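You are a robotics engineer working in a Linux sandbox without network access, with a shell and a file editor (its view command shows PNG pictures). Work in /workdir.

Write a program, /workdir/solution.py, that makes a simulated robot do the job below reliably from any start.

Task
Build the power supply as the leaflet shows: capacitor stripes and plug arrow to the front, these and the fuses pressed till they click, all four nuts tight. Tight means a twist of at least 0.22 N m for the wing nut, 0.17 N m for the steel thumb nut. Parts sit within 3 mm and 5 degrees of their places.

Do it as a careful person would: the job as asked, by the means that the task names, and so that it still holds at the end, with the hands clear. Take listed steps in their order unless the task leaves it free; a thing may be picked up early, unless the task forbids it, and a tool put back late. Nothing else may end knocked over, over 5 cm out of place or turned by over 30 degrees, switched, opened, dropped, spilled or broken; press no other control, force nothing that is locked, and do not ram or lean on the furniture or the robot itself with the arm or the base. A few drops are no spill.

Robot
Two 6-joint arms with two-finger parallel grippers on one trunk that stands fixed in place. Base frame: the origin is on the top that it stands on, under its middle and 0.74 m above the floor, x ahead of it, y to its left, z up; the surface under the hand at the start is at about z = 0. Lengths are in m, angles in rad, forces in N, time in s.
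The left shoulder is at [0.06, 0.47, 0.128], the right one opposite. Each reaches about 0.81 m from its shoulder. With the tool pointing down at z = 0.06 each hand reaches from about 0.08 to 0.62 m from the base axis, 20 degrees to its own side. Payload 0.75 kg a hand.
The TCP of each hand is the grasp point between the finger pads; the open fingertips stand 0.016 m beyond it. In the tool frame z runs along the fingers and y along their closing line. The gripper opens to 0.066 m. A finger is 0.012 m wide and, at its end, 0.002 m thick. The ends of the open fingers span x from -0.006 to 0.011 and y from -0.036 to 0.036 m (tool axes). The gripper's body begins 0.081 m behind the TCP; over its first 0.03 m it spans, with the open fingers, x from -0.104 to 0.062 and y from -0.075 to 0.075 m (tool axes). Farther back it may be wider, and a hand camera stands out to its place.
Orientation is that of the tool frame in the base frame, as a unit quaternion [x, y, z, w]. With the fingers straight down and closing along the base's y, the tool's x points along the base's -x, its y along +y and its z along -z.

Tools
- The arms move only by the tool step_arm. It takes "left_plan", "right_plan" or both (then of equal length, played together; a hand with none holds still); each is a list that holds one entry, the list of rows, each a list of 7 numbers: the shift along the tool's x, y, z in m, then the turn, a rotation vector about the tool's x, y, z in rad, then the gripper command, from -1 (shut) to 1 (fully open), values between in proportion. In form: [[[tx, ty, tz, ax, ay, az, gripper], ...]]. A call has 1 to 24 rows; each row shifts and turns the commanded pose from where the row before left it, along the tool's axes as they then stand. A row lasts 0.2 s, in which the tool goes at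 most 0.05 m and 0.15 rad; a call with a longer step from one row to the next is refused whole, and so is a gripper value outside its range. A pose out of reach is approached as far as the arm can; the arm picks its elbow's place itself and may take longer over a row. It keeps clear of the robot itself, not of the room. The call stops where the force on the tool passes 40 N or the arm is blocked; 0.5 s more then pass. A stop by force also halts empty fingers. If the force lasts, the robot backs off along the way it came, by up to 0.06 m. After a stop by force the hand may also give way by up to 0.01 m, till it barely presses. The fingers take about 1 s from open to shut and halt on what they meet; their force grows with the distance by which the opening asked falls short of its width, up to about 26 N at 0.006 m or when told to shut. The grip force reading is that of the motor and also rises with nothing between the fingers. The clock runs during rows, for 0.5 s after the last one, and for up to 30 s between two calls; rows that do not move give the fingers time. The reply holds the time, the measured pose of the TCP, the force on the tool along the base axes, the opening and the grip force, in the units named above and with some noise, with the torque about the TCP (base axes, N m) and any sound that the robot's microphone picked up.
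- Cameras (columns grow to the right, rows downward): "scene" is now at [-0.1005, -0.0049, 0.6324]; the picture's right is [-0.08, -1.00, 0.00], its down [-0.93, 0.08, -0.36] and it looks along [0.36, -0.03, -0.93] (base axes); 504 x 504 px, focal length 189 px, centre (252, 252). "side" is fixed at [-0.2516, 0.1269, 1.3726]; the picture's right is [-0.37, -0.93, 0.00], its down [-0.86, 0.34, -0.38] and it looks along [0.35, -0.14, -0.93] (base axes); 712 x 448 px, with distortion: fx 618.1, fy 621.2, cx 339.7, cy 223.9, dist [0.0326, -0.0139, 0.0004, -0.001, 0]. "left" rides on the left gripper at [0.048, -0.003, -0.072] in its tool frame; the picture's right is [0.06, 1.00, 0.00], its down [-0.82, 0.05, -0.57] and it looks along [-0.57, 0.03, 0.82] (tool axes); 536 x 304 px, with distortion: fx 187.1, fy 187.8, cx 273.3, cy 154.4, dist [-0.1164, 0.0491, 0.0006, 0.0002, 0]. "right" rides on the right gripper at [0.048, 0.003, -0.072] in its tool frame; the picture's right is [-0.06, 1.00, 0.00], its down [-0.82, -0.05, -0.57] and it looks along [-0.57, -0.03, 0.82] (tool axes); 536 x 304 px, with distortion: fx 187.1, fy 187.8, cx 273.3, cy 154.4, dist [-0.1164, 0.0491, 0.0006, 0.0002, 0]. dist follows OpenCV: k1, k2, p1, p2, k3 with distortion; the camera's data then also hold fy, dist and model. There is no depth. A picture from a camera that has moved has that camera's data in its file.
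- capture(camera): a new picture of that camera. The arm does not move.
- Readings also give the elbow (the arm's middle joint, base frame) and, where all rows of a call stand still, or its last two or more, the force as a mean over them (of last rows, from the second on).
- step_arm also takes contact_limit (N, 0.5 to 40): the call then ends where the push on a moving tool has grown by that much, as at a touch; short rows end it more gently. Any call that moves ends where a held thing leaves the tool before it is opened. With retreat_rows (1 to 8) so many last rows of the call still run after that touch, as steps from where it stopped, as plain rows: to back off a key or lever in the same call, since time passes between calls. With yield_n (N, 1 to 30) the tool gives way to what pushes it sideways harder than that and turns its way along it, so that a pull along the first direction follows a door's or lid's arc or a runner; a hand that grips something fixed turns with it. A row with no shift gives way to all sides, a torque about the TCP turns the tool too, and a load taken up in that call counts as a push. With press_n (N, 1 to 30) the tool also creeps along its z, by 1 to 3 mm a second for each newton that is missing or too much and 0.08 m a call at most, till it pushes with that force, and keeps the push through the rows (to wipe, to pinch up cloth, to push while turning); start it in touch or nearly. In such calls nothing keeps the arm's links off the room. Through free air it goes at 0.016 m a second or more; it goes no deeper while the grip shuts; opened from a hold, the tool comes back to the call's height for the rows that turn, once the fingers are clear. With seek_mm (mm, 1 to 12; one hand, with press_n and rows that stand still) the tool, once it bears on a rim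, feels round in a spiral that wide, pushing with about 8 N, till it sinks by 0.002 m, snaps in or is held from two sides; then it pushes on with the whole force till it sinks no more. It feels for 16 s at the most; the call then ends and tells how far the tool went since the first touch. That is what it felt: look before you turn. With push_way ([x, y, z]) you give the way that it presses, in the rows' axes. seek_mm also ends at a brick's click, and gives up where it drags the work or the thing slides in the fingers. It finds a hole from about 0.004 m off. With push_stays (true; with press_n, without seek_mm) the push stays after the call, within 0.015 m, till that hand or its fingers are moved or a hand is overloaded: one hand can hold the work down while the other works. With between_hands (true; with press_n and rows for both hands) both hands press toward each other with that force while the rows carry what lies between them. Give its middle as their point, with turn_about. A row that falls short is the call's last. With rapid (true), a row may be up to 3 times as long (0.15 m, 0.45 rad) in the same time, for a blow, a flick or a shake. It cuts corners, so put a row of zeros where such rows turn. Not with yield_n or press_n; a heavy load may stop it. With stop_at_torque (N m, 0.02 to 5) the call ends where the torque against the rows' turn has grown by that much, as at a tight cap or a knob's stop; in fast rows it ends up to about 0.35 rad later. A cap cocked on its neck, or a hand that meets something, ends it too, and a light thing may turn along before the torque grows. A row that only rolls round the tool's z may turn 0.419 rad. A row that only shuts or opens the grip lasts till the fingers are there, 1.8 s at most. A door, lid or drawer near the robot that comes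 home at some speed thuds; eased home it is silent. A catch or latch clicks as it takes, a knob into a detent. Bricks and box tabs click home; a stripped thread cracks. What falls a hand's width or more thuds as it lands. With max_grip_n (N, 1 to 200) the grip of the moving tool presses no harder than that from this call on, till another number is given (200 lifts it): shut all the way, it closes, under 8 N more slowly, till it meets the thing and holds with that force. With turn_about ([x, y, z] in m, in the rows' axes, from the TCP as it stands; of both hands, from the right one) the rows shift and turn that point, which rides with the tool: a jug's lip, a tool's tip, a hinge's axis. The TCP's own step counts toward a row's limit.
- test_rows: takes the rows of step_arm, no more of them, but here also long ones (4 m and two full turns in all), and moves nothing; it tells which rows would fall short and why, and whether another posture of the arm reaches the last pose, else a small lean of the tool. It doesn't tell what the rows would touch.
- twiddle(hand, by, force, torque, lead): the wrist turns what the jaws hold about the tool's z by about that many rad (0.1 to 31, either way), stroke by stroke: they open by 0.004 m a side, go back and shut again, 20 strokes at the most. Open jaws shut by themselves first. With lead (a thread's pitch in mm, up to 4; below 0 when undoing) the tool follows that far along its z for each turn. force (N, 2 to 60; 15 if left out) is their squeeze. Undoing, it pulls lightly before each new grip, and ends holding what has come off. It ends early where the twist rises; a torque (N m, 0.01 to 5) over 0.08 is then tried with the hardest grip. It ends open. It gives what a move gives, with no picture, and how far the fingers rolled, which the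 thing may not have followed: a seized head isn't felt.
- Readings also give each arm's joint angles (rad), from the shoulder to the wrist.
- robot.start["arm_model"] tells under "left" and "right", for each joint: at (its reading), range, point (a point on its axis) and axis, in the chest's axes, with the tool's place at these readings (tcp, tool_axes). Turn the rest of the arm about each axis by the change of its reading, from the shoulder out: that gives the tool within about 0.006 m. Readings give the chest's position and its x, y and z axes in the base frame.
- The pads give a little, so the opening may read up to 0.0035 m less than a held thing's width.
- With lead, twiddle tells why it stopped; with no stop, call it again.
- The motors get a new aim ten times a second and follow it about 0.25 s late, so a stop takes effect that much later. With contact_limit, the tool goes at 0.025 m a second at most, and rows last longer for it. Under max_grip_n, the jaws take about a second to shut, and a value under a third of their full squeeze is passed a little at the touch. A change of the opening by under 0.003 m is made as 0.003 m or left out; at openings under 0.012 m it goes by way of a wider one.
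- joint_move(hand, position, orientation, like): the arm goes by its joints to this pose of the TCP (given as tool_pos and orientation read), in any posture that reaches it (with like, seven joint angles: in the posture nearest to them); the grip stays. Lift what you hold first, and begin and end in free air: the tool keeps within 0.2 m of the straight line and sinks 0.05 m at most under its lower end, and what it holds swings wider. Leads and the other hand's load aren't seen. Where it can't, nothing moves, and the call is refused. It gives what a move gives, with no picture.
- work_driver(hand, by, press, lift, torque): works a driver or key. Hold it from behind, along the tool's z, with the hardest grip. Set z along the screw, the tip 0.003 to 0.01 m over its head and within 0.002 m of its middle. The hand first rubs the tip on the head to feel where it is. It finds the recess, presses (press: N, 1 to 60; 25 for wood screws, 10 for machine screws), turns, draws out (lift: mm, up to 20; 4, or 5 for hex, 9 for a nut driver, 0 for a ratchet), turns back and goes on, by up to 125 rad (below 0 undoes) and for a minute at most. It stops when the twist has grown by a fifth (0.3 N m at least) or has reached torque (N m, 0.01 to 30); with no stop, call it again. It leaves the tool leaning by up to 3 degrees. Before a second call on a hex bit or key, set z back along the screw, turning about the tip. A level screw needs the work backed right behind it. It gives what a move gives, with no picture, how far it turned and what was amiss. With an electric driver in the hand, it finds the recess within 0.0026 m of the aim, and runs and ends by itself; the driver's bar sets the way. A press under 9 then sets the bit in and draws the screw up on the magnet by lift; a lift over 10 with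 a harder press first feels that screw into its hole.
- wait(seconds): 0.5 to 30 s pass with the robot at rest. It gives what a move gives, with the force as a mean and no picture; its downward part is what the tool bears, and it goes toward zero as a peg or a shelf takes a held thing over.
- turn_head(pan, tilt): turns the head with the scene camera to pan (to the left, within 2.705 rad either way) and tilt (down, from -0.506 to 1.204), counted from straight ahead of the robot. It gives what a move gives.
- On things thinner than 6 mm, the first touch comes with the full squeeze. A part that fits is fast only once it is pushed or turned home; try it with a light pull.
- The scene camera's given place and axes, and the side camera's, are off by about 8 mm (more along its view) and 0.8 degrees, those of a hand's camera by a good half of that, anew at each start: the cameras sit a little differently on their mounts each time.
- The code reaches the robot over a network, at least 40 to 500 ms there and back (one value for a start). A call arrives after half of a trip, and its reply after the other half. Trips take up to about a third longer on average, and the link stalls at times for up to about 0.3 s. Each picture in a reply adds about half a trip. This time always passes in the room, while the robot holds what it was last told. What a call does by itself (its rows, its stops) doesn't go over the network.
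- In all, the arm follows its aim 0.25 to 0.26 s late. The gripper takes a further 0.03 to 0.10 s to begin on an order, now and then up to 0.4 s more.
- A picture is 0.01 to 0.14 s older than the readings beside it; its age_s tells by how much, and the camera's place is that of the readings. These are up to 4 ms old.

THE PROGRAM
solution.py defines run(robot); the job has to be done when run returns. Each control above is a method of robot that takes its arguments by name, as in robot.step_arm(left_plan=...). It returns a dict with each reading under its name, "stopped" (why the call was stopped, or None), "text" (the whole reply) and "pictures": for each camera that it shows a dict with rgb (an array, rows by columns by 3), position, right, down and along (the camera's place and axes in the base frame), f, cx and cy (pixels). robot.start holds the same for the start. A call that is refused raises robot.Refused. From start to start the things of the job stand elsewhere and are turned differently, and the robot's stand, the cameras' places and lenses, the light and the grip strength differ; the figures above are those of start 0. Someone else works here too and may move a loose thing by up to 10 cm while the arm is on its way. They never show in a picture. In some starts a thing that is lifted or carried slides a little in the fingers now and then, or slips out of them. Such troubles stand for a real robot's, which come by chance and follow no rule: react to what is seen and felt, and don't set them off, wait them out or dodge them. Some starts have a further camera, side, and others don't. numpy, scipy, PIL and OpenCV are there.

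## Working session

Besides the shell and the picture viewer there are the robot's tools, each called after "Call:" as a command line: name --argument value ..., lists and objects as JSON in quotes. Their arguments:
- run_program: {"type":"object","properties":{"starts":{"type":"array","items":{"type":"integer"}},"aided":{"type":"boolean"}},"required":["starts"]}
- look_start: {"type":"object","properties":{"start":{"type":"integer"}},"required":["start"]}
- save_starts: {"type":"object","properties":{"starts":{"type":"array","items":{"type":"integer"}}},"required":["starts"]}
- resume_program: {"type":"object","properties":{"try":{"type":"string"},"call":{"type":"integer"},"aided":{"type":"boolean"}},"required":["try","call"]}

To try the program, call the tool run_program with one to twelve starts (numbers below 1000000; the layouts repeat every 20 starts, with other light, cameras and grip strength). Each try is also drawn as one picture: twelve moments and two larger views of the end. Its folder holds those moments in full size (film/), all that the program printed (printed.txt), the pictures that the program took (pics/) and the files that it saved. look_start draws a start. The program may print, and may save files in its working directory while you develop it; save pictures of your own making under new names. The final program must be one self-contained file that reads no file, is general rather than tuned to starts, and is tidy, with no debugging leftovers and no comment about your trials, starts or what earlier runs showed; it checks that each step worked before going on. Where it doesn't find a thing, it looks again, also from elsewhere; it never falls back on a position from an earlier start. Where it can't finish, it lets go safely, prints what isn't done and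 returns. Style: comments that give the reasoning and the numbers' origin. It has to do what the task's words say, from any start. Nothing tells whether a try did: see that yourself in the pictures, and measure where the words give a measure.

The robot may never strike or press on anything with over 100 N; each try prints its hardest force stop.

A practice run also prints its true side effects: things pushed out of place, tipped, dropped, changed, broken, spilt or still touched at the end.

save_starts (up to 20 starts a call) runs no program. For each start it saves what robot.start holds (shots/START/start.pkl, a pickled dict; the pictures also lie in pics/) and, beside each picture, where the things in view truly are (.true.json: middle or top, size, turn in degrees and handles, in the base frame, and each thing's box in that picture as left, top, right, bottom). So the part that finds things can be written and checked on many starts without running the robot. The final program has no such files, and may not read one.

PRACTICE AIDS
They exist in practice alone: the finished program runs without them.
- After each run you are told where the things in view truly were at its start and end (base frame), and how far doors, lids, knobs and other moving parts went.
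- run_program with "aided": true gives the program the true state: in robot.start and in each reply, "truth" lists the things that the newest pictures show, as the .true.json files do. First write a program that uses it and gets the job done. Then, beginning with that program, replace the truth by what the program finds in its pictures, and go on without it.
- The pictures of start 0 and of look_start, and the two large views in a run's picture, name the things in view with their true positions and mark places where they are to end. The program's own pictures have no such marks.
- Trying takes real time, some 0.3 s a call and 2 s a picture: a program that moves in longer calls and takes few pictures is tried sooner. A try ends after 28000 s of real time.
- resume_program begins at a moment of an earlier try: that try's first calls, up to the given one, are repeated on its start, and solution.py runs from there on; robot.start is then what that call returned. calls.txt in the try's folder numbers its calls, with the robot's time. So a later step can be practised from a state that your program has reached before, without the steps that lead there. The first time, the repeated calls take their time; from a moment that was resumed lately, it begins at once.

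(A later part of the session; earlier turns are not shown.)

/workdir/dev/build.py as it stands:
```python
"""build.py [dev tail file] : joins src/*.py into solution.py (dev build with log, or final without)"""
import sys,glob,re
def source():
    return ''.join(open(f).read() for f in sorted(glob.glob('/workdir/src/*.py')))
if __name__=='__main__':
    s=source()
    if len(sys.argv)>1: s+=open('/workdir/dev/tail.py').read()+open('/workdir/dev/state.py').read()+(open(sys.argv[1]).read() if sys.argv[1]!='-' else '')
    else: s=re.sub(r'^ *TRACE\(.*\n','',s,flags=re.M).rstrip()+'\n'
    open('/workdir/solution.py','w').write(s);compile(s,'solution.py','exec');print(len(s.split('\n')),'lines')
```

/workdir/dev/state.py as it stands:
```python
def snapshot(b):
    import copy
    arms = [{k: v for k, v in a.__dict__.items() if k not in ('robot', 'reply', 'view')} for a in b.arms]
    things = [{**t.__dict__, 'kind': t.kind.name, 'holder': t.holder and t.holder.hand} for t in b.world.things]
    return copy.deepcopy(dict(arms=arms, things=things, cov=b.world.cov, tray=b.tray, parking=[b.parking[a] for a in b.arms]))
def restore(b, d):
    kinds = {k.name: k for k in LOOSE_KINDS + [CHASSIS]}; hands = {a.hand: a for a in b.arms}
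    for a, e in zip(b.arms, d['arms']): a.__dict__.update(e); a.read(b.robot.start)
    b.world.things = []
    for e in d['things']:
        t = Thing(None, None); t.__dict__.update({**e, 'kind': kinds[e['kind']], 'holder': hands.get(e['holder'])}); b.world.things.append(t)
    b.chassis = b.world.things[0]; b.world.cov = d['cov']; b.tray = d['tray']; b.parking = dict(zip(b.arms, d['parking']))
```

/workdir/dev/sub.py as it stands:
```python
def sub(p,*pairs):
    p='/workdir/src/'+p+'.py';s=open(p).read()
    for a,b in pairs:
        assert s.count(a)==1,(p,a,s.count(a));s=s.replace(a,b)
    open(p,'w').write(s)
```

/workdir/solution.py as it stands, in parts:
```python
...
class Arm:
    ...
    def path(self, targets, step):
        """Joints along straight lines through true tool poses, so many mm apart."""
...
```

```bash
cd /workdir && export OMP_NUM_THREADS=1 OPENBLAS_NUM_THREADS=1 && python3 - <<'E'
import sys
sys.path.insert(0,'dev')
from sub import sub
sub('f_world',
("""        guesses = np.random.default_rng(0).multivariate_normal(np.zeros(6), prior, int(min(6 * (blur / reach) ** 2, 50)))
""","""        count = int(min(6 * (blur / reach) ** 2, 50))
        guesses = np.random.default_rng(0).multivariate_normal(np.zeros(6), prior, count)
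"""),
("""            seen = (points - sign * widths * outward) @ relative[:, :3, :3].transpose(0, 2, 1) + relative[:, None, :3, 3]
""","""            beside = points - sign * widths * outward
            seen = beside @ relative[:, :3, :3].transpose(0, 2, 1) + relative[:, None, :3, 3]
"""))
E
python3 dev/build.py && awk 'length>120' solution.py | wc -l && grep -n "TRACE\|traceback\|pickle" solution.py; cp -r src keep/src_023; cp solution.py keep/solution_023.py
```

```text
1804 lines
0
```

Call:
run_program --starts '[75,76,77,78,79,80,81,82,83,84,85,86]' --aided false

```text
start 75: the program ran to its end; ended at 1078 s after 707 calls; force stops 0; side effects: none; picture: runs/023_start75/film.png
truly, at the start (base frame, m): red rubber pad middle [0.327, 0.235, 0.016], turned -90.0 degrees; ring transformer middle [0.203, 0.24, 0.019], turned -90.0 degrees; clamp disc middle [0.32, 0.323, 0.016], turned -90.0 degrees; red rubber pad middle [0.327, 0.153, 0.016], turned -90.0 degrees; ring transformer middle [0.203, 0.153, 0.019], turned -90.0 degrees; clamp disc middle [0.21, 0.323, 0.016], turned -90.0 degrees; white spacer middle [0.28, -0.175, 0.012], turned -90.0 degrees; white spacer middle [0.235, -0.175, 0.012], turned -90.0 degrees; white spacer middle [0.28, -0.223, 0.012], turned -90.0 degrees; white spacer middle [0.235, -0.223, 0.012], turned -90.0 degrees; regulator board middle [0.307, -0.33, 0.031], turned -90.0 degrees; wing nut middle [0.268, 0.277, 0.014], turned -78.0 degrees; wing nut middle [0.268, 0.195, 0.014], turned -103.0 degrees; steel thumb nut middle [0.185, -0.173, 0.012], turned -90.0 degrees; steel thumb nut middle [0.185, -0.227, 0.012], turned -90.0 degrees; blue capacitor middle [0.337, -0.173, 0.025], turned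 -55.0 degrees
truly, at the end (base frame, m): red rubber pad middle [0.228, 0.057, 0.015], turned -88.0 degrees; ring transformer middle [0.302, 0.056, 0.031], turned -89.0 degrees; clamp disc middle [0.229, 0.057, 0.046], turned -88.0 degrees; red rubber pad middle [0.301, 0.056, 0.015], turned -89.0 degrees; ring transformer middle [0.228, 0.056, 0.031], turned -89.0 degrees; clamp disc middle [0.301, 0.056, 0.046], turned -89.0 degrees; white spacer middle [0.212, -0.107, 0.021], turned -89.0 degrees; white spacer middle [0.318, -0.002, 0.021], turned -104.0 degrees; white spacer middle [0.212, -0.002, 0.021], turned -104.0 degrees; white spacer middle [0.318, -0.108, 0.021], turned -89.0 degrees; regulator board middle [0.265, -0.055, 0.044], turned -90.0 degrees; wing nut middle [0.302, 0.056, 0.056], turned 81.0 degrees; wing nut middle [0.228, 0.056, 0.056], turned -113.0 degrees; steel thumb nut middle [0.212, -0.002, 0.037], turned 119.0 degrees; steel thumb nut middle [0.318, -0.108, 0.037], turned 102.0 degrees; blue capacitor middle [0.295, -0.033, 0.05], turned -90.0 degrees
The power supply is built.

start 76: the program ran to its end; ended at 1061 s after 709 calls; force stops 0; side effects: none; picture: runs/023_start76/film.png
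truly, at the start (base frame, m): red rubber pad middle [0.327, 0.235, 0.016], turned -90.0 degrees; ring transformer middle [0.203, 0.24, 0.019], turned -90.0 degrees; clamp disc middle [0.32, 0.323, 0.016], turned -90.0 degrees; red rubber pad middle [0.327, 0.153, 0.016], turned -90.0 degrees; ring transformer middle [0.203, 0.153, 0.019], turned -90.0 degrees; clamp disc middle [0.21, 0.323, 0.016], turned -90.0 degrees; white spacer middle [0.28, -0.175, 0.012], turned -90.0 degrees; white spacer middle [0.235, -0.175, 0.012], turned -90.0 degrees; white spacer middle [0.28, -0.223, 0.012], turned -90.0 degrees; white spacer middle [0.235, -0.223, 0.012], turned -90.0 degrees; regulator board middle [0.307, -0.33, 0.031], turned -90.0 degrees; wing nut middle [0.268, 0.277, 0.014], turned -78.0 degrees; wing nut middle [0.268, 0.195, 0.014], turned -103.0 degrees; steel thumb nut middle [0.185, -0.173, 0.012], turned -90.0 degrees; steel thumb nut middle [0.185, -0.227, 0.012], turned -90.0 degrees; blue capacitor middle [0.337, -0.173, 0.025], turned -55.0 degrees
truly, at the end (base frame, m): red rubber pad middle [0.302, 0.056, 0.015], turned -90.0 degrees; ring transformer middle [0.227, 0.056, 0.031], turned -87.0 degrees; clamp disc middle [0.302, 0.056, 0.046], turned -90.0 degrees; red rubber pad middle [0.228, 0.056, 0.015], turned -90.0 degrees; ring transformer middle [0.302, 0.056, 0.031], turned -90.0 degrees; clamp disc middle [0.229, 0.056, 0.046], turned -100.0 degrees; white spacer middle [0.318, -0.107, 0.021], turned -90.0 degrees; white spacer middle [0.212, -0.002, 0.021], turned -105.0 degrees; white spacer middle [0.212, -0.109, 0.021], turned -87.0 degrees; white spacer middle [0.318, -0.003, 0.021], turned -90.0 degrees; regulator board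 middle [0.265, -0.055, 0.044], turned -90.0 degrees; wing nut middle [0.302, 0.056, 0.056], turned 65.0 degrees; wing nut middle [0.228, 0.056, 0.056], turned -108.0 degrees; steel thumb nut middle [0.318, -0.108, 0.037], turned 105.0 degrees; steel thumb nut middle [0.212, -0.002, 0.037], turned 116.0 degrees; blue capacitor middle [0.295, -0.077, 0.05], turned -90.0 degrees
The power supply is built.

start 77: the program ran to its end; ended at 1107 s after 705 calls; force stops 0; side effects: none; picture: runs/023_start77/film.png
truly, at the start (base frame, m): red rubber pad middle [0.327, 0.235, 0.016], turned -90.0 degrees; ring transformer middle [0.203, 0.24, 0.019], turned -90.0 degrees; clamp disc middle [0.32, 0.323, 0.016], turned -90.0 degrees; red rubber pad middle [0.327, 0.153, 0.016], turned -90.0 degrees; ring transformer middle [0.203, 0.153, 0.019], turned -90.0 degrees; clamp disc middle [0.21, 0.323, 0.016], turned -90.0 degrees; white spacer middle [0.28, -0.175, 0.012], turned -90.0 degrees; white spacer middle [0.235, -0.175, 0.012], turned -90.0 degrees; white spacer middle [0.28, -0.223, 0.012], turned -90.0 degrees; white spacer middle [0.235, -0.223, 0.012], turned -90.0 degrees; regulator board middle [0.307, -0.33, 0.031], turned -90.0 degrees; wing nut middle [0.268, 0.277, 0.014], turned -78.0 degrees; wing nut middle [0.268, 0.195, 0.014], turned -103.0 degrees; steel thumb nut middle [0.185, -0.173, 0.012], turned -90.0 degrees; steel thumb nut middle [0.185, -0.227, 0.012], turned -90.0 degrees; blue capacitor middle [0.337, -0.173, 0.025], turned -55.0 degrees
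truly, at the end (base frame, m): red rubber pad middle [0.302, 0.057, 0.015], turned -76.0 degrees; ring transformer middle [0.302, 0.056, 0.031], turned -94.0 degrees; clamp disc middle [0.229, 0.057, 0.046], turned -89.0 degrees; red rubber pad middle [0.229, 0.057, 0.015], turned -75.0 degrees; ring transformer middle [0.229, 0.057, 0.031], turned -89.0 degrees; clamp disc middle [0.303, 0.057, 0.046], turned -89.0 degrees; white spacer middle [0.318, -0.001, 0.021], turned -75.0 degrees; white spacer middle [0.319, -0.107, 0.021], turned -89.0 degrees; white spacer middle [0.213, -0.001, 0.021], turned -13.0 degrees; white spacer middle [0.213, -0.108, 0.021], turned -89.0 degrees; regulator board middle [0.267, -0.054, 0.044], turned -90.0 degrees; wing nut middle [0.302, 0.057, 0.056], turned 71.0 degrees; wing nut middle [0.228, 0.057, 0.056], turned -113.0 degrees; steel thumb nut middle [0.319, -0.107, 0.037], turned 103.0 degrees; steel thumb nut middle [0.213, -0.001, 0.037], turned 121.0 degrees; blue capacitor middle [0.296, -0.032, 0.05], turned -90.0 degrees
Trying again: the transformer is no longer where it was
The power supply is built.

start 78: the program ran to its end; ended at 1172 s after 698 calls; force stops 0; side effects: none; picture: runs/023_start78/film.png
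truly, at the start (base frame, m): red rubber pad middle [0.327, 0.235, 0.016], turned -90.0 degrees; ring transformer middle [0.203, 0.24, 0.019], turned -90.0 degrees; clamp disc middle [0.32, 0.323, 0.016], turned -90.0 degrees; red rubber pad middle [0.327, 0.153, 0.016], turned -90.0 degrees; ring transformer middle [0.203, 0.153, 0.019], turned -90.0 degrees; clamp disc middle [0.21, 0.323, 0.016], turned -90.0 degrees; white spacer middle [0.28, -0.175, 0.012], turned -90.0 degrees; white spacer middle [0.235, -0.175, 0.012], turned -90.0 degrees; white spacer middle [0.28, -0.223, 0.012], turned -90.0 degrees; white spacer middle [0.235, -0.223, 0.012], turned -90.0 degrees; regulator board middle [0.307, -0.33, 0.031], turned -90.0 degrees; wing nut middle [0.268, 0.277, 0.014], turned -78.0 degrees; wing nut middle [0.268, 0.195, 0.014], turned -103.0 degrees; steel thumb nut middle [0.185, -0.173, 0.012], turned -90.0 degrees; steel thumb nut middle [0.185, -0.227, 0.012], turned -90.0 degrees; blue capacitor middle [0.337, -0.173, 0.025], turned -55.0 degrees
truly, at the end (base frame, m): red rubber pad middle [0.228, 0.056, 0.015], turned -90.0 degrees; ring transformer middle [0.228, 0.056, 0.031], turned -90.0 degrees; clamp disc middle [0.227, 0.056, 0.046], turned -90.0 degrees; red rubber pad middle [0.301, 0.055, 0.015], turned -90.0 degrees; ring transformer middle [0.301, 0.055, 0.031], turned -90.0 degrees; clamp disc middle [0.301, 0.056, 0.046], turned -90.0 degrees; white spacer middle [0.212, -0.003, 0.021], turned -91.0 degrees; white spacer middle [0.317, -0.108, 0.021], turned -90.0 degrees; white spacer middle [0.212, -0.108, 0.021], turned -91.0 degrees; white spacer middle [0.317, -0.003, 0.021], turned -75.0 degrees; regulator board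 middle [0.265, -0.055, 0.044], turned -90.0 degrees; wing nut middle [0.302, 0.056, 0.056], turned 80.0 degrees; wing nut middle [0.228, 0.056, 0.056], turned -113.0 degrees; steel thumb nut middle [0.318, -0.108, 0.037], turned 100.0 degrees; steel thumb nut middle [0.212, -0.002, 0.037], turned 114.0 degrees; blue capacitor middle [0.295, -0.077, 0.05], turned -90.0 degrees
The power supply is built.

start 79: the program ran to its end; ended at 1069 s after 694 calls; force stops 0; side effects: none; picture: runs/023_start79/film.png
truly, at the start (base frame, m): red rubber pad middle [0.327, 0.235, 0.016], turned -90.0 degrees; ring transformer middle [0.203, 0.24, 0.019], turned -90.0 degrees; clamp disc middle [0.32, 0.323, 0.016], turned -90.0 degrees; red rubber pad middle [0.327, 0.153, 0.016], turned -90.0 degrees; ring transformer middle [0.203, 0.153, 0.019], turned -90.0 degrees; clamp disc middle [0.21, 0.323, 0.016], turned -90.0 degrees; white spacer middle [0.28, -0.175, 0.012], turned -90.0 degrees; white spacer middle [0.235, -0.175, 0.012], turned -90.0 degrees; white spacer middle [0.28, -0.223, 0.012], turned -90.0 degrees; white spacer middle [0.235, -0.223, 0.012], turned -90.0 degrees; regulator board middle [0.307, -0.33, 0.031], turned -90.0 degrees; wing nut middle [0.268, 0.277, 0.014], turned -78.0 degrees; wing nut middle [0.268, 0.195, 0.014], turned -103.0 degrees; steel thumb nut middle [0.185, -0.173, 0.012], turned -90.0 degrees; steel thumb nut middle [0.185, -0.227, 0.012], turned -90.0 degrees; blue capacitor middle [0.337, -0.173, 0.025], turned -55.0 degrees
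truly, at the end (base frame, m): red rubber pad middle [0.229, 0.057, 0.015], turned -89.0 degrees; ring transformer middle [0.229, 0.056, 0.031], turned -90.0 degrees; clamp disc middle [0.229, 0.056, 0.046], turned -90.0 degrees; red rubber pad middle [0.303, 0.055, 0.015], turned -90.0 degrees; ring transformer middle [0.303, 0.056, 0.031], turned -90.0 degrees; clamp disc middle [0.301, 0.057, 0.046], turned -90.0 degrees; white spacer middle [0.212, -0.001, 0.021], turned -74.0 degrees; white spacer middle [0.318, -0.002, 0.021], turned -75.0 degrees; white spacer middle [0.318, -0.107, 0.021], turned -89.0 degrees; white spacer middle [0.212, -0.108, 0.021], turned -90.0 degrees; regulator board middle [0.266, -0.055, 0.044], turned -90.0 degrees; wing nut middle [0.302, 0.056, 0.056], turned 72.0 degrees; wing nut middle [0.228, 0.056, 0.056], turned -117.0 degrees; steel thumb nut middle [0.318, -0.108, 0.037], turned 103.0 degrees; steel thumb nut middle [0.212, -0.002, 0.037], turned 118.0 degrees; blue capacitor middle [0.296, -0.033, 0.05], turned -84.0 degrees
The power supply is built.

start 80: the program ran to its end; ended at 1047 s after 726 calls; force stops 0; side effects: none; picture: runs/023_start80/film.png
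truly, at the start (base frame, m): red rubber pad middle [0.327, 0.235, 0.016], turned -90.0 degrees; ring transformer middle [0.203, 0.24, 0.019], turned -90.0 degrees; clamp disc middle [0.32, 0.323, 0.016], turned -90.0 degrees; red rubber pad middle [0.327, 0.153, 0.016], turned -90.0 degrees; ring transformer middle [0.203, 0.153, 0.019], turned -90.0 degrees; clamp disc middle [0.21, 0.323, 0.016], turned -90.0 degrees; white spacer middle [0.28, -0.175, 0.012], turned -90.0 degrees; white spacer middle [0.235, -0.175, 0.012], turned -90.0 degrees; white spacer middle [0.28, -0.223, 0.012], turned -90.0 degrees; white spacer middle [0.235, -0.223, 0.012], turned -90.0 degrees; regulator board middle [0.307, -0.33, 0.031], turned -90.0 degrees; wing nut middle [0.268, 0.277, 0.014], turned -78.0 degrees; wing nut middle [0.268, 0.195, 0.014], turned -103.0 degrees; steel thumb nut middle [0.185, -0.173, 0.012], turned -90.0 degrees; steel thumb nut middle [0.185, -0.227, 0.012], turned -90.0 degrees; blue capacitor middle [0.337, -0.173, 0.025], turned -55.0 degrees
truly, at the end (base frame, m): red rubber pad middle [0.229, 0.055, 0.015], turned -91.0 degrees; ring transformer middle [0.302, 0.056, 0.031], turned -91.0 degrees; clamp disc middle [0.229, 0.056, 0.046], turned -91.0 degrees; red rubber pad middle [0.303, 0.055, 0.015], turned -91.0 degrees; ring transformer middle [0.229, 0.056, 0.031], turned -91.0 degrees; clamp disc middle [0.302, 0.055, 0.046], turned -93.0 degrees; white spacer middle [0.319, -0.002, 0.021], turned -60.0 degrees; white spacer middle [0.213, -0.002, 0.021], turned -106.0 degrees; white spacer middle [0.319, -0.108, 0.021], turned -106.0 degrees; white spacer middle [0.212, -0.108, 0.021], turned -91.0 degrees; regulator board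 middle [0.265, -0.055, 0.044], turned -90.0 degrees; wing nut middle [0.303, 0.056, 0.056], turned 68.0 degrees; wing nut middle [0.229, 0.056, 0.056], turned -111.0 degrees; steel thumb nut middle [0.318, -0.108, 0.037], turned 97.0 degrees; steel thumb nut middle [0.212, -0.002, 0.037], turned 116.0 degrees; blue capacitor middle [0.295, -0.078, 0.05], turned -91.0 degrees
The power supply is built.

start 81: the program ran to its end; ended at 1054 s after 733 calls; force stops 0; side effects: none; picture: runs/023_start81/film.png
truly, at the start (base frame, m): red rubber pad middle [0.327, 0.235, 0.016], turned -90.0 degrees; ring transformer middle [0.203, 0.24, 0.019], turned -90.0 degrees; clamp disc middle [0.32, 0.323, 0.016], turned -90.0 degrees; red rubber pad middle [0.327, 0.153, 0.016], turned -90.0 degrees; ring transformer middle [0.203, 0.153, 0.019], turned -90.0 degrees; clamp disc middle [0.21, 0.323, 0.016], turned -90.0 degrees; white spacer middle [0.28, -0.175, 0.012], turned -90.0 degrees; white spacer middle [0.235, -0.175, 0.012], turned -90.0 degrees; white spacer middle [0.28, -0.223, 0.012], turned -90.0 degrees; white spacer middle [0.235, -0.223, 0.012], turned -90.0 degrees; regulator board middle [0.307, -0.33, 0.031], turned -90.0 degrees; wing nut middle [0.268, 0.277, 0.014], turned -78.0 degrees; wing nut middle [0.268, 0.195, 0.014], turned -103.0 degrees; steel thumb nut middle [0.185, -0.173, 0.012], turned -90.0 degrees; steel thumb nut middle [0.185, -0.227, 0.012], turned -90.0 degrees; blue capacitor middle [0.337, -0.173, 0.025], turned -55.0 degrees
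truly, at the end (base frame, m): red rubber pad middle [0.229, 0.057, 0.015], turned -90.0 degrees; ring transformer middle [0.229, 0.056, 0.031], turned -90.0 degrees; clamp disc middle [0.303, 0.056, 0.046], turned -89.0 degrees; red rubber pad middle [0.303, 0.056, 0.015], turned -89.0 degrees; ring transformer middle [0.302, 0.056, 0.031], turned -90.0 degrees; clamp disc middle [0.229, 0.056, 0.046], turned -90.0 degrees; white spacer middle [0.213, -0.001, 0.021], turned -90.0 degrees; white spacer middle [0.319, -0.108, 0.021], turned -90.0 degrees; white spacer middle [0.319, -0.002, 0.021], turned -74.0 degrees; white spacer middle [0.213, -0.108, 0.021], turned -90.0 degrees; regulator board middle [0.266, -0.054, 0.044], turned -90.0 degrees; wing nut middle [0.303, 0.056, 0.056], turned 83.0 degrees; wing nut middle [0.229, 0.056, 0.056], turned -112.0 degrees; steel thumb nut middle [0.319, -0.108, 0.037], turned 104.0 degrees; steel thumb nut middle [0.213, -0.002, 0.037], turned 114.0 degrees; blue capacitor middle [0.296, -0.077, 0.05], turned -91.0 degrees
Trying again: the capacitor is no longer where it was
The power supply is built.

start 82: the program ran to its end; ended at 1088 s after 696 calls; force stops 0; side effects: none; picture: runs/023_start82/film.png
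truly, at the start (base frame, m): red rubber pad middle [0.327, 0.235, 0.016], turned -90.0 degrees; ring transformer middle [0.203, 0.24, 0.019], turned -90.0 degrees; clamp disc middle [0.32, 0.323, 0.016], turned -90.0 degrees; red rubber pad middle [0.327, 0.153, 0.016], turned -90.0 degrees; ring transformer middle [0.203, 0.153, 0.019], turned -90.0 degrees; clamp disc middle [0.21, 0.323, 0.016], turned -90.0 degrees; white spacer middle [0.28, -0.175, 0.012], turned -90.0 degrees; white spacer middle [0.235, -0.175, 0.012], turned -90.0 degrees; white spacer middle [0.28, -0.223, 0.012], turned -90.0 degrees; white spacer middle [0.235, -0.223, 0.012], turned -90.0 degrees; regulator board middle [0.307, -0.33, 0.031], turned -90.0 degrees; wing nut middle [0.268, 0.277, 0.014], turned -78.0 degrees; wing nut middle [0.268, 0.195, 0.014], turned -103.0 degrees; steel thumb nut middle [0.185, -0.173, 0.012], turned -90.0 degrees; steel thumb nut middle [0.185, -0.227, 0.012], turned -90.0 degrees; blue capacitor middle [0.337, -0.173, 0.025], turned -55.0 degrees
truly, at the end (base frame, m): red rubber pad middle [0.229, 0.056, 0.015], turned -90.0 degrees; ring transformer middle [0.301, 0.056, 0.031], turned -90.0 degrees; clamp disc middle [0.229, 0.056, 0.046], turned -90.0 degrees; red rubber pad middle [0.302, 0.055, 0.015], turned -90.0 degrees; ring transformer middle [0.229, 0.056, 0.031], turned -90.0 degrees; clamp disc middle [0.301, 0.056, 0.046], turned -89.0 degrees; white spacer middle [0.212, -0.108, 0.021], turned -89.0 degrees; white spacer middle [0.318, -0.108, 0.021], turned -90.0 degrees; white spacer middle [0.318, -0.002, 0.021], turned -75.0 degrees; white spacer middle [0.212, -0.002, 0.021], turned -126.0 degrees; regulator board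 middle [0.266, -0.054, 0.044], turned -90.0 degrees; wing nut middle [0.302, 0.056, 0.056], turned 79.0 degrees; wing nut middle [0.228, 0.056, 0.056], turned -114.0 degrees; steel thumb nut middle [0.212, -0.002, 0.037], turned 102.0 degrees; steel thumb nut middle [0.318, -0.108, 0.037], turned 102.0 degrees; blue capacitor middle [0.296, -0.076, 0.05], turned -89.0 degrees
The power supply is built.

start 83: the program ran to its end; ended at 989 s after 684 calls; force stops 0; side effects: none; picture: runs/023_start83/film.png
truly, at the start (base frame, m): red rubber pad middle [0.327, 0.235, 0.016], turned -90.0 degrees; ring transformer middle [0.203, 0.24, 0.019], turned -90.0 degrees; clamp disc middle [0.32, 0.323, 0.016], turned -90.0 degrees; red rubber pad middle [0.327, 0.153, 0.016], turned -90.0 degrees; ring transformer middle [0.203, 0.153, 0.019], turned -90.0 degrees; clamp disc middle [0.21, 0.323, 0.016], turned -90.0 degrees; white spacer middle [0.28, -0.175, 0.012], turned -90.0 degrees; white spacer middle [0.235, -0.175, 0.012], turned -90.0 degrees; white spacer middle [0.28, -0.223, 0.012], turned -90.0 degrees; white spacer middle [0.235, -0.223, 0.012], turned -90.0 degrees; regulator board middle [0.307, -0.33, 0.031], turned -90.0 degrees; wing nut middle [0.268, 0.277, 0.014], turned -78.0 degrees; wing nut middle [0.268, 0.195, 0.014], turned -103.0 degrees; steel thumb nut middle [0.185, -0.173, 0.012], turned -90.0 degrees; steel thumb nut middle [0.185, -0.227, 0.012], turned -90.0 degrees; blue capacitor middle [0.337, -0.173, 0.025], turned -55.0 degrees
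truly, at the end (base frame, m): red rubber pad middle [0.229, 0.058, 0.015], turned -90.0 degrees; ring transformer middle [0.301, 0.057, 0.031], turned -90.0 degrees; clamp disc middle [0.229, 0.057, 0.046], turned -91.0 degrees; red rubber pad middle [0.302, 0.058, 0.015], turned -90.0 degrees; ring transformer middle [0.229, 0.058, 0.031], turned -91.0 degrees; clamp disc middle [0.302, 0.057, 0.046], turned -90.0 degrees; white spacer middle [0.319, -0.002, 0.021], turned -75.0 degrees; white spacer middle [0.212, -0.107, 0.021], turned -91.0 degrees; white spacer middle [0.213, -0.001, 0.021], turned -98.0 degrees; white spacer middle [0.318, -0.107, 0.021], turned -90.0 degrees; regulator board middle [0.266, -0.054, 0.044], turned -90.0 degrees; wing nut middle [0.302, 0.057, 0.056], turned 68.0 degrees; wing nut middle [0.228, 0.057, 0.056], turned -114.0 degrees; steel thumb nut middle [0.318, -0.107, 0.037], turned 105.0 degrees; steel thumb nut middle [0.212, -0.001, 0.037], turned 118.0 degrees; blue capacitor middle [0.296, -0.076, 0.05], turned -90.0 degrees
The power supply is built.

start 84: the program ran to its end; ended at 538 s after 333 calls; force stops 0; side effects: none; picture: runs/023_start84/film.png
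truly, at the start (base frame, m): red rubber pad middle [0.327, 0.235, 0.016], turned -90.0 degrees; ring transformer middle [0.203, 0.24, 0.019], turned -90.0 degrees; clamp disc middle [0.32, 0.323, 0.016], turned -90.0 degrees; red rubber pad middle [0.327, 0.153, 0.016], turned -90.0 degrees; ring transformer middle [0.203, 0.153, 0.019], turned -90.0 degrees; clamp disc middle [0.21, 0.323, 0.016], turned -90.0 degrees; white spacer middle [0.28, -0.175, 0.012], turned -90.0 degrees; white spacer middle [0.235, -0.175, 0.012], turned -90.0 degrees; white spacer middle [0.28, -0.223, 0.012], turned -90.0 degrees; white spacer middle [0.235, -0.223, 0.012], turned -90.0 degrees; regulator board middle [0.307, -0.33, 0.031], turned -90.0 degrees; wing nut middle [0.268, 0.277, 0.014], turned -78.0 degrees; wing nut middle [0.268, 0.195, 0.014], turned -103.0 degrees; steel thumb nut middle [0.185, -0.173, 0.012], turned -90.0 degrees; steel thumb nut middle [0.185, -0.227, 0.012], turned -90.0 degrees; blue capacitor middle [0.337, -0.173, 0.025], turned -55.0 degrees
truly, at the end (base frame, m): red rubber pad middle [0.229, 0.058, 0.015], turned -90.0 degrees; ring transformer middle [0.303, 0.058, 0.031], turned -90.0 degrees; clamp disc middle [0.231, 0.057, 0.046], turned -105.0 degrees; red rubber pad middle [0.303, 0.058, 0.015], turned -90.0 degrees; ring transformer middle [0.231, 0.058, 0.031], turned -90.0 degrees; clamp disc middle [0.303, 0.057, 0.046], turned -90.0 degrees; white spacer middle [0.28, -0.175, 0.012], turned -90.0 degrees; white spacer middle [0.235, -0.175, 0.012], turned -90.0 degrees; white spacer middle [0.28, -0.223, 0.012], turned -90.0 degrees; white spacer middle [0.235, -0.223, 0.012], turned -90.0 degrees; regulator board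 middle [0.307, -0.33, 0.031], turned -90.0 degrees; wing nut middle [0.304, 0.058, 0.056], turned 70.0 degrees; wing nut middle [0.23, 0.058, 0.056], turned -120.0 degrees; steel thumb nut middle [0.185, -0.173, 0.012], turned -90.0 degrees; steel thumb nut middle [0.185, -0.227, 0.012], turned -90.0 degrees; blue capacitor middle [0.337, -0.173, 0.025], turned -55.0 degrees
Stopped: the hand was stopped on its way (None). Not done: wing nut, spacer, spacer, spacer, spacer, board, thumb nut, thumb nut, fuse, fuse, capacitor, capacitor, plug.

start 85: the program ran to its end; ended at 832 s after 565 calls; force stops 0; side effects: none; picture: runs/023_start85/film.png
truly, at the start (base frame, m): red rubber pad middle [0.327, 0.235, 0.016], turned -90.0 degrees; ring transformer middle [0.203, 0.24, 0.019], turned -90.0 degrees; clamp disc middle [0.32, 0.323, 0.016], turned -90.0 degrees; red rubber pad middle [0.327, 0.153, 0.016], turned -90.0 degrees; ring transformer middle [0.203, 0.153, 0.019], turned -90.0 degrees; clamp disc middle [0.21, 0.323, 0.016], turned -90.0 degrees; white spacer middle [0.28, -0.175, 0.012], turned -90.0 degrees; white spacer middle [0.235, -0.175, 0.012], turned -90.0 degrees; white spacer middle [0.28, -0.223, 0.012], turned -90.0 degrees; white spacer middle [0.235, -0.223, 0.012], turned -90.0 degrees; regulator board middle [0.307, -0.33, 0.031], turned -90.0 degrees; wing nut middle [0.268, 0.277, 0.014], turned -78.0 degrees; wing nut middle [0.268, 0.195, 0.014], turned -103.0 degrees; steel thumb nut middle [0.185, -0.173, 0.012], turned -90.0 degrees; steel thumb nut middle [0.185, -0.227, 0.012], turned -90.0 degrees; blue capacitor middle [0.337, -0.173, 0.025], turned -55.0 degrees
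truly, at the end (base frame, m): red rubber pad middle [0.302, 0.057, 0.015], turned -89.0 degrees; ring transformer middle [0.228, 0.059, 0.031], turned -90.0 degrees; clamp disc middle [0.229, 0.058, 0.046], turned -90.0 degrees; red rubber pad middle [0.229, 0.058, 0.015], turned -91.0 degrees; ring transformer middle [0.301, 0.058, 0.031], turned -89.0 degrees; clamp disc middle [0.302, 0.058, 0.046], turned -89.0 degrees; white spacer middle [0.318, 0.0, 0.021], turned -71.0 degrees; white spacer middle [0.212, -0.106, 0.021], turned -89.0 degrees; white spacer middle [0.212, 0.0, 0.021], turned -86.0 degrees; white spacer middle [0.318, -0.106, 0.021], turned -89.0 degrees; regulator board middle [0.265, -0.053, 0.044], turned -90.0 degrees; wing nut middle [0.228, 0.058, 0.056], turned 56.0 degrees; wing nut middle [0.302, 0.058, 0.056], turned -102.0 degrees; steel thumb nut middle [0.185, -0.173, 0.012], turned -90.0 degrees; steel thumb nut middle [0.224, -0.184, 0.012], turned -161.0 degrees; blue capacitor middle [0.337, -0.173, 0.025], turned -55.0 degrees
Trying again: the hand was stopped on its way (stopped in row 11 (right hand): the held thing left the tool; the commanded pose is now the measured one)
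Trying again: the thumb nut is no longer where it was
Trying again: the thumb nut is no longer where it was
Trying again: the thumb nut is no longer where it was
Trying again: the fingers missed the thumb nut
Trying again: the thumb nut is no longer where it was
Stopped: the thumb nut could not be fitted. Not done: thumb nut, thumb nut, fuse, fuse, capacitor, capacitor, plug.

start 86: the program ran to its end; ended at 1114 s after 704 calls; force stops 0; side effects: none; picture: runs/023_start86/film.png
truly, at the start (base frame, m): red rubber pad middle [0.327, 0.235, 0.016], turned -90.0 degrees; ring transformer middle [0.203, 0.24, 0.019], turned -90.0 degrees; clamp disc middle [0.32, 0.323, 0.016], turned -90.0 degrees; red rubber pad middle [0.327, 0.153, 0.016], turned -90.0 degrees; ring transformer middle [0.203, 0.153, 0.019], turned -90.0 degrees; clamp disc middle [0.21, 0.323, 0.016], turned -90.0 degrees; white spacer middle [0.28, -0.175, 0.012], turned -90.0 degrees; white spacer middle [0.235, -0.175, 0.012], turned -90.0 degrees; white spacer middle [0.28, -0.223, 0.012], turned -90.0 degrees; white spacer middle [0.235, -0.223, 0.012], turned -90.0 degrees; regulator board middle [0.307, -0.33, 0.031], turned -90.0 degrees; wing nut middle [0.268, 0.277, 0.014], turned -78.0 degrees; wing nut middle [0.268, 0.195, 0.014], turned -103.0 degrees; steel thumb nut middle [0.185, -0.173, 0.012], turned -90.0 degrees; steel thumb nut middle [0.185, -0.227, 0.012], turned -90.0 degrees; blue capacitor middle [0.337, -0.173, 0.025], turned -55.0 degrees
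truly, at the end (base frame, m): red rubber pad middle [0.229, 0.057, 0.015], turned -89.0 degrees; ring transformer middle [0.229, 0.057, 0.031], turned -89.0 degrees; clamp disc middle [0.303, 0.057, 0.046], turned -90.0 degrees; red rubber pad middle [0.303, 0.056, 0.015], turned -90.0 degrees; ring transformer middle [0.303, 0.056, 0.031], turned -90.0 degrees; clamp disc middle [0.229, 0.056, 0.046], turned -90.0 degrees; white spacer middle [0.319, -0.001, 0.021], turned -75.0 degrees; white spacer middle [0.213, -0.107, 0.021], turned -89.0 degrees; white spacer middle [0.32, -0.107, 0.021], turned -90.0 degrees; white spacer middle [0.213, -0.001, 0.021], turned -104.0 degrees; regulator board middle [0.267, -0.055, 0.044], turned -90.0 degrees; wing nut middle [0.303, 0.057, 0.056], turned 79.0 degrees; wing nut middle [0.229, 0.057, 0.056], turned -124.0 degrees; steel thumb nut middle [0.319, -0.107, 0.037], turned 101.0 degrees; steel thumb nut middle [0.213, -0.001, 0.037], turned 114.0 degrees; blue capacitor middle [0.297, -0.077, 0.05], turned -90.0 degrees
The power supply is built.
```

```bash
cd /workdir; ls runs/023_start84 runs/023_start85 | head -30; ls runs/023_start84/pics | wc -l; tail -25 runs/023_start84/calls.txt | cut -c1-420
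```

```text
runs/023_start84:
calls.txt
film
film.png
pics
printed.txt
solution.py

runs/023_start85:
calls.txt
film
film.png
pics
printed.txt
solution.py
188
309 496.6 s step_arm
310 498.9 s step_arm
311 502.2 s step_arm
312 503.9 s step_arm
313 506.2 s step_arm
314 509.1 s step_arm
315 510.6 s step_arm
316 513.0 s step_arm
317 513.1 s capture
318 514.8 s step_arm
319 516.6 s step_arm
320 516.8 s capture
321 519.0 s step_arm
322 519.2 s capture
323 520.8 s step_arm
324 521.9 s step_arm
325 523.0 s step_arm
326 524.1 s step_arm
327 525.2 s step_arm
328 526.0 s step_arm
329 526.9 s step_arm
330 529.5 s step_arm
331 531.4 s step_arm
332 533.2 s step_arm
333 538.2 s step_arm
```

View /workdir/runs/023_start85/film.png

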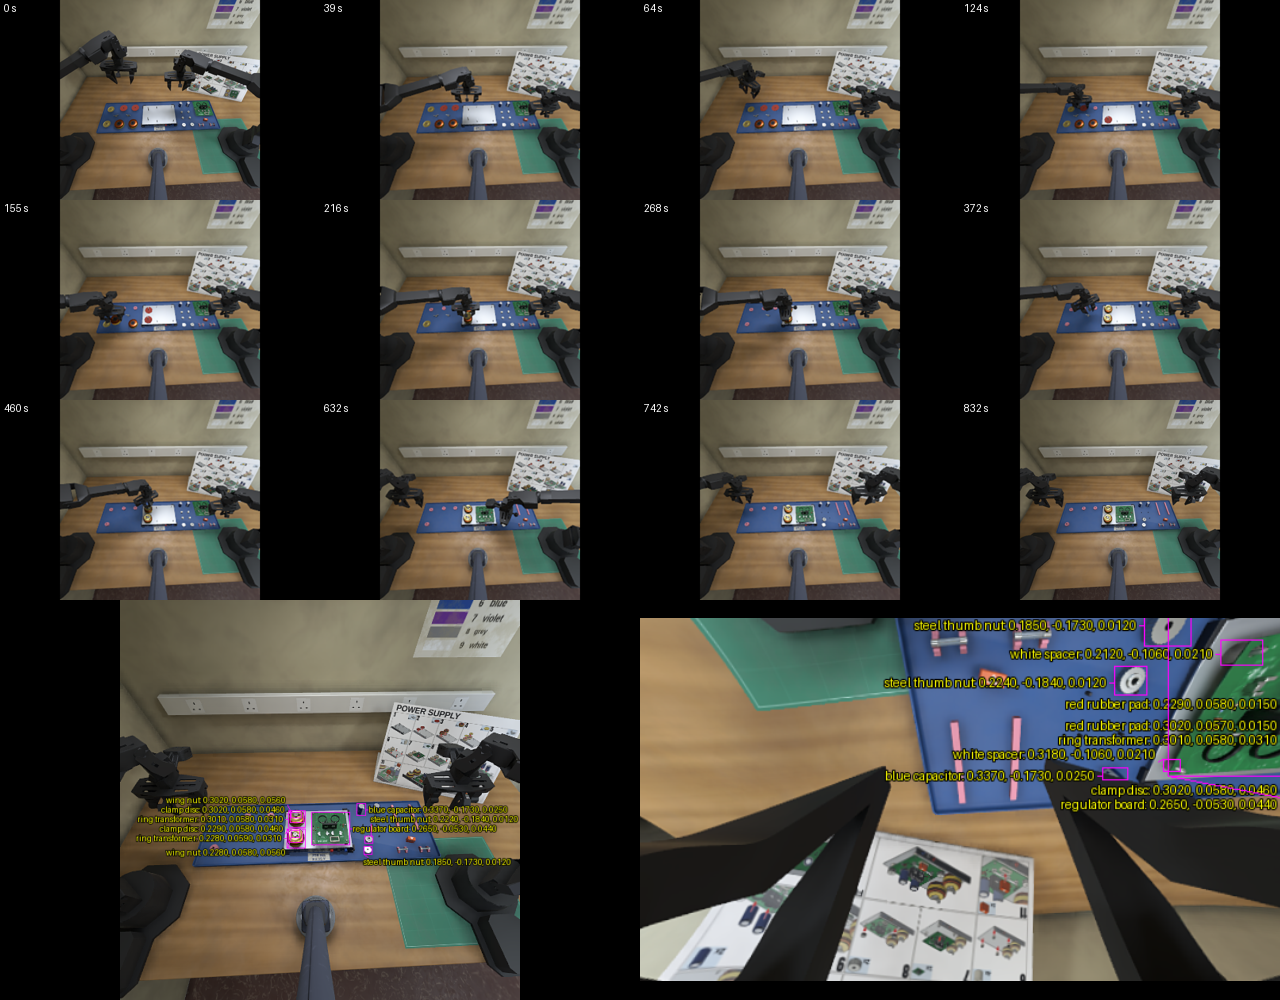

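```bash
cd /workdir && ls runs/023_start85/pics | grep png | tail -50 | tr '\n' ' '; cat dev/mont.py; cat dev/crops.py; cat dev/tail.py; cat dev/state.py; ls dev states
```

```text
498_right.png 500_right.png 502_right.png 504_right.png 506_right.png 509_right.png 511_right.png 513_right.png 516_left.png 518_left.png 520_left.png 522_left.png 524_left.png 526_left.png 530_left.png 533_left.png 535_left.png 537_left.png 539_left.png 541_left.png 545_left.png 547_left.png 549_left.png 551_left.png 553_left.png 555_left.png 560_left.png 562_left.png 564_left.png 566_left.png 569_left.png 571_left.png 573_left.png 575_left.png 577_left.png 579_left.png 585_left.png 587_left.png 589_left.png 591_left.png 593_left.png 595_left.png 597_left.png 599_left.png 601_left.png 603_left.png 605_left.png 607_left.png 609_left.png 612_left.png import sys,cv2,numpy as np
def mont(ims,cols,scale,out,labels=None):
    o=[]
    for i,im in enumerate(ims):
        im=cv2.resize(im,None,fx=scale,fy=scale,interpolation=cv2.INTER_CUBIC if scale>1 else cv2.INTER_AREA)
        if labels: cv2.putText(im,str(labels[i]),(4,16),0,0.55,(0,255,255),1,cv2.LINE_AA)
        o.append(im)
    H=max(i.shape[0] for i in o);W=max(i.shape[1] for i in o)
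    o=[np.pad(i,((0,H-i.shape[0]),(0,W-i.shape[1]),(0,0))) for i in o]
    while len(o)%cols:o.append(np.zeros_like(o[0]))
    cv2.imwrite(out,np.vstack([np.hstack(o[i:i+cols]) for i in range(0,len(o),cols)]))
if __name__=='__main__':
    out,cols,scale=sys.argv[1],int(sys.argv[2]),float(sys.argv[3])
    mont([cv2.imread(f) for f in sys.argv[4:]],cols,scale,out,[f.split('/')[-1][:-4] for f in sys.argv[4:]])
import sys,os,pickle,cv2,numpy as np
def pics(run):
    d=f'/workdir/runs/{run}';s,L=pickle.load(open(d+'/log.pkl','rb'))
    P=sorted([f for f in os.listdir(d+'/pics') if f.endswith('png') and not f.startswith('000')],key=lambda f:int(f.split('_')[0]))
    idx=[i+1 for i,e in enumerate(L) if e[2]['pictures']];P=P[len(P)-len(idx):]
    return s,L,{i:f'{d}/pics/{p}' for i,p in zip(idx,P)}
if __name__=='__main__':
    W=int(os.environ.get("W",60));Y0=int(os.environ.get("Y",155));ims=[];cols=int(os.environ.get('C',6))
    for a in sys.argv[1:]:
        if '_' in a:s,L,P=pics(a);continue
        n=int(a)
        while n not in P:n-=1
        o=cv2.imread(P[n])[::-1,::-1][Y0-W:Y0+W,263-W:263+W];o=cv2.resize(o,(240,240),interpolation=cv2.INTER_CUBIC);cv2.putText(o,str(n),(3,15),0,.5,(0,255,255),1);ims.append(o)
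    while len(ims)%cols:ims.append(ims[0]*0)
    cv2.imwrite('/tmp/o.png',np.vstack([np.hstack(ims[i:i+cols]) for i in range(0,len(ims),cols)]))

# ======== development only ========
import pickle, traceback, time
np.set_printoptions(precision=2, suppress=True, linewidth=170)
LOG = []
HOOKS = {}
SAID = []
def TRACE(what, *a):
    if what in HOOKS: HOOKS[what](*a)
    elif what == 'say': SAID.append(' '.join(map(str, [f'[{len(LOG)} {NOW[0]:.0f}s]', *[round(float(x), 2) if isinstance(x, (float, np.floating)) else x for x in a]])))
NOW = [0]
class Logged:
    def __init__(s, robot): s.r = robot; s.start = robot.start; s.Refused = robot.Refused
    def __getstate__(s): return {}
    def __getattr__(s, name):
        if name.startswith('__') or name == 'r': raise AttributeError(name)
        def call(**k):
            o = getattr(s.r, name)(**k)
            e = dict(o); e['pictures'] = {c: {a: b for a, b in p.items() if a != 'rgb'} for c, p in o.get('pictures', {}).items()}
            LOG.append((name, k, e)); NOW[0] = o.get('time_s', NOW[0])
            odd = [l for l in o['text'].split('\n') if not l.startswith(('time_s', 'left_', 'right_', 'left joints allow', 'right joints allow', 'chest', 'head', 'stops so far'))]
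            if odd and name != 'capture': TRACE('say', '   >>', ' | '.join(odd)[:400])
            return o
        return call
_run = run
def run(robot):
    r = Logged(robot)
    try: globals().get('experiment', _run)(r)
    except Exception: SAID.append(traceback.format_exc()); print(SAID[-1][-300:])
    finally:
        if type(robot).__name__ != 'Fake':
            pickle.dump((robot.start, LOG), open('log.pkl', 'wb')); open('said.txt', 'w').write('\n'.join(SAID) + '\n')
    print('end', len(LOG), NOW[0], round(time.process_time()))
def snapshot(b):
    import copy
    arms = [{k: v for k, v in a.__dict__.items() if k not in ('robot', 'reply', 'view')} for a in b.arms]
    things = [{**t.__dict__, 'kind': t.kind.name, 'holder': t.holder and t.holder.hand} for t in b.world.things]
    return copy.deepcopy(dict(arms=arms, things=things, cov=b.world.cov, tray=b.tray, parking=[b.parking[a] for a in b.arms]))
def restore(b, d):
    kinds = {k.name: k for k in LOOSE_KINDS + [CHASSIS]}; hands = {a.hand: a for a in b.arms}
    for a, e in zip(b.arms, d['arms']): a.__dict__.update(e); a.read(b.robot.start)
    b.world.things = []
    for e in d['things']:
        t = Thing(None, None); t.__dict__.update({**e, 'kind': kinds[e['kind']], 'holder': hands.get(e['holder'])}); b.world.things.append(t)
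    b.chassis = b.world.things[0]; b.world.cov = d['cov']; b.tray = d['tray']; b.parking = dict(zip(b.arms, d['parking']))
dev:
ba.py
base0.py
build.py
calls.py
crops.py
drops.py
exp_drop.py
exp_drop2.py
exp_probe.py
exp_pull.py
exp_test.py
fits.py
geofit.py
joints.py
kin0.py
lead.py
mock.py
mont.py
off.py
ortho.py
pulls.py
pure.py
replay.py
showlead.py
slides.py
snap.py
speed.py
stalls.py
starts.py
state.py
sub.py
surv.py
tail.py
tight.py
tight2.py
tumb.py
tumb2.py

states:
012_start2.pkl
012_start3.pkl
013_start2.pkl
015_start10.lead
015_start11.lead
015_start12.lead
015_start13.lead
015_start14.lead
015_start15.lead
015_start16.lead
015_start17.lead
015_start17.pkl
015_start6.lead
015_start7.lead
015_start8.lead
015_start8.pkl
015_start9.lead
a.pkl
```

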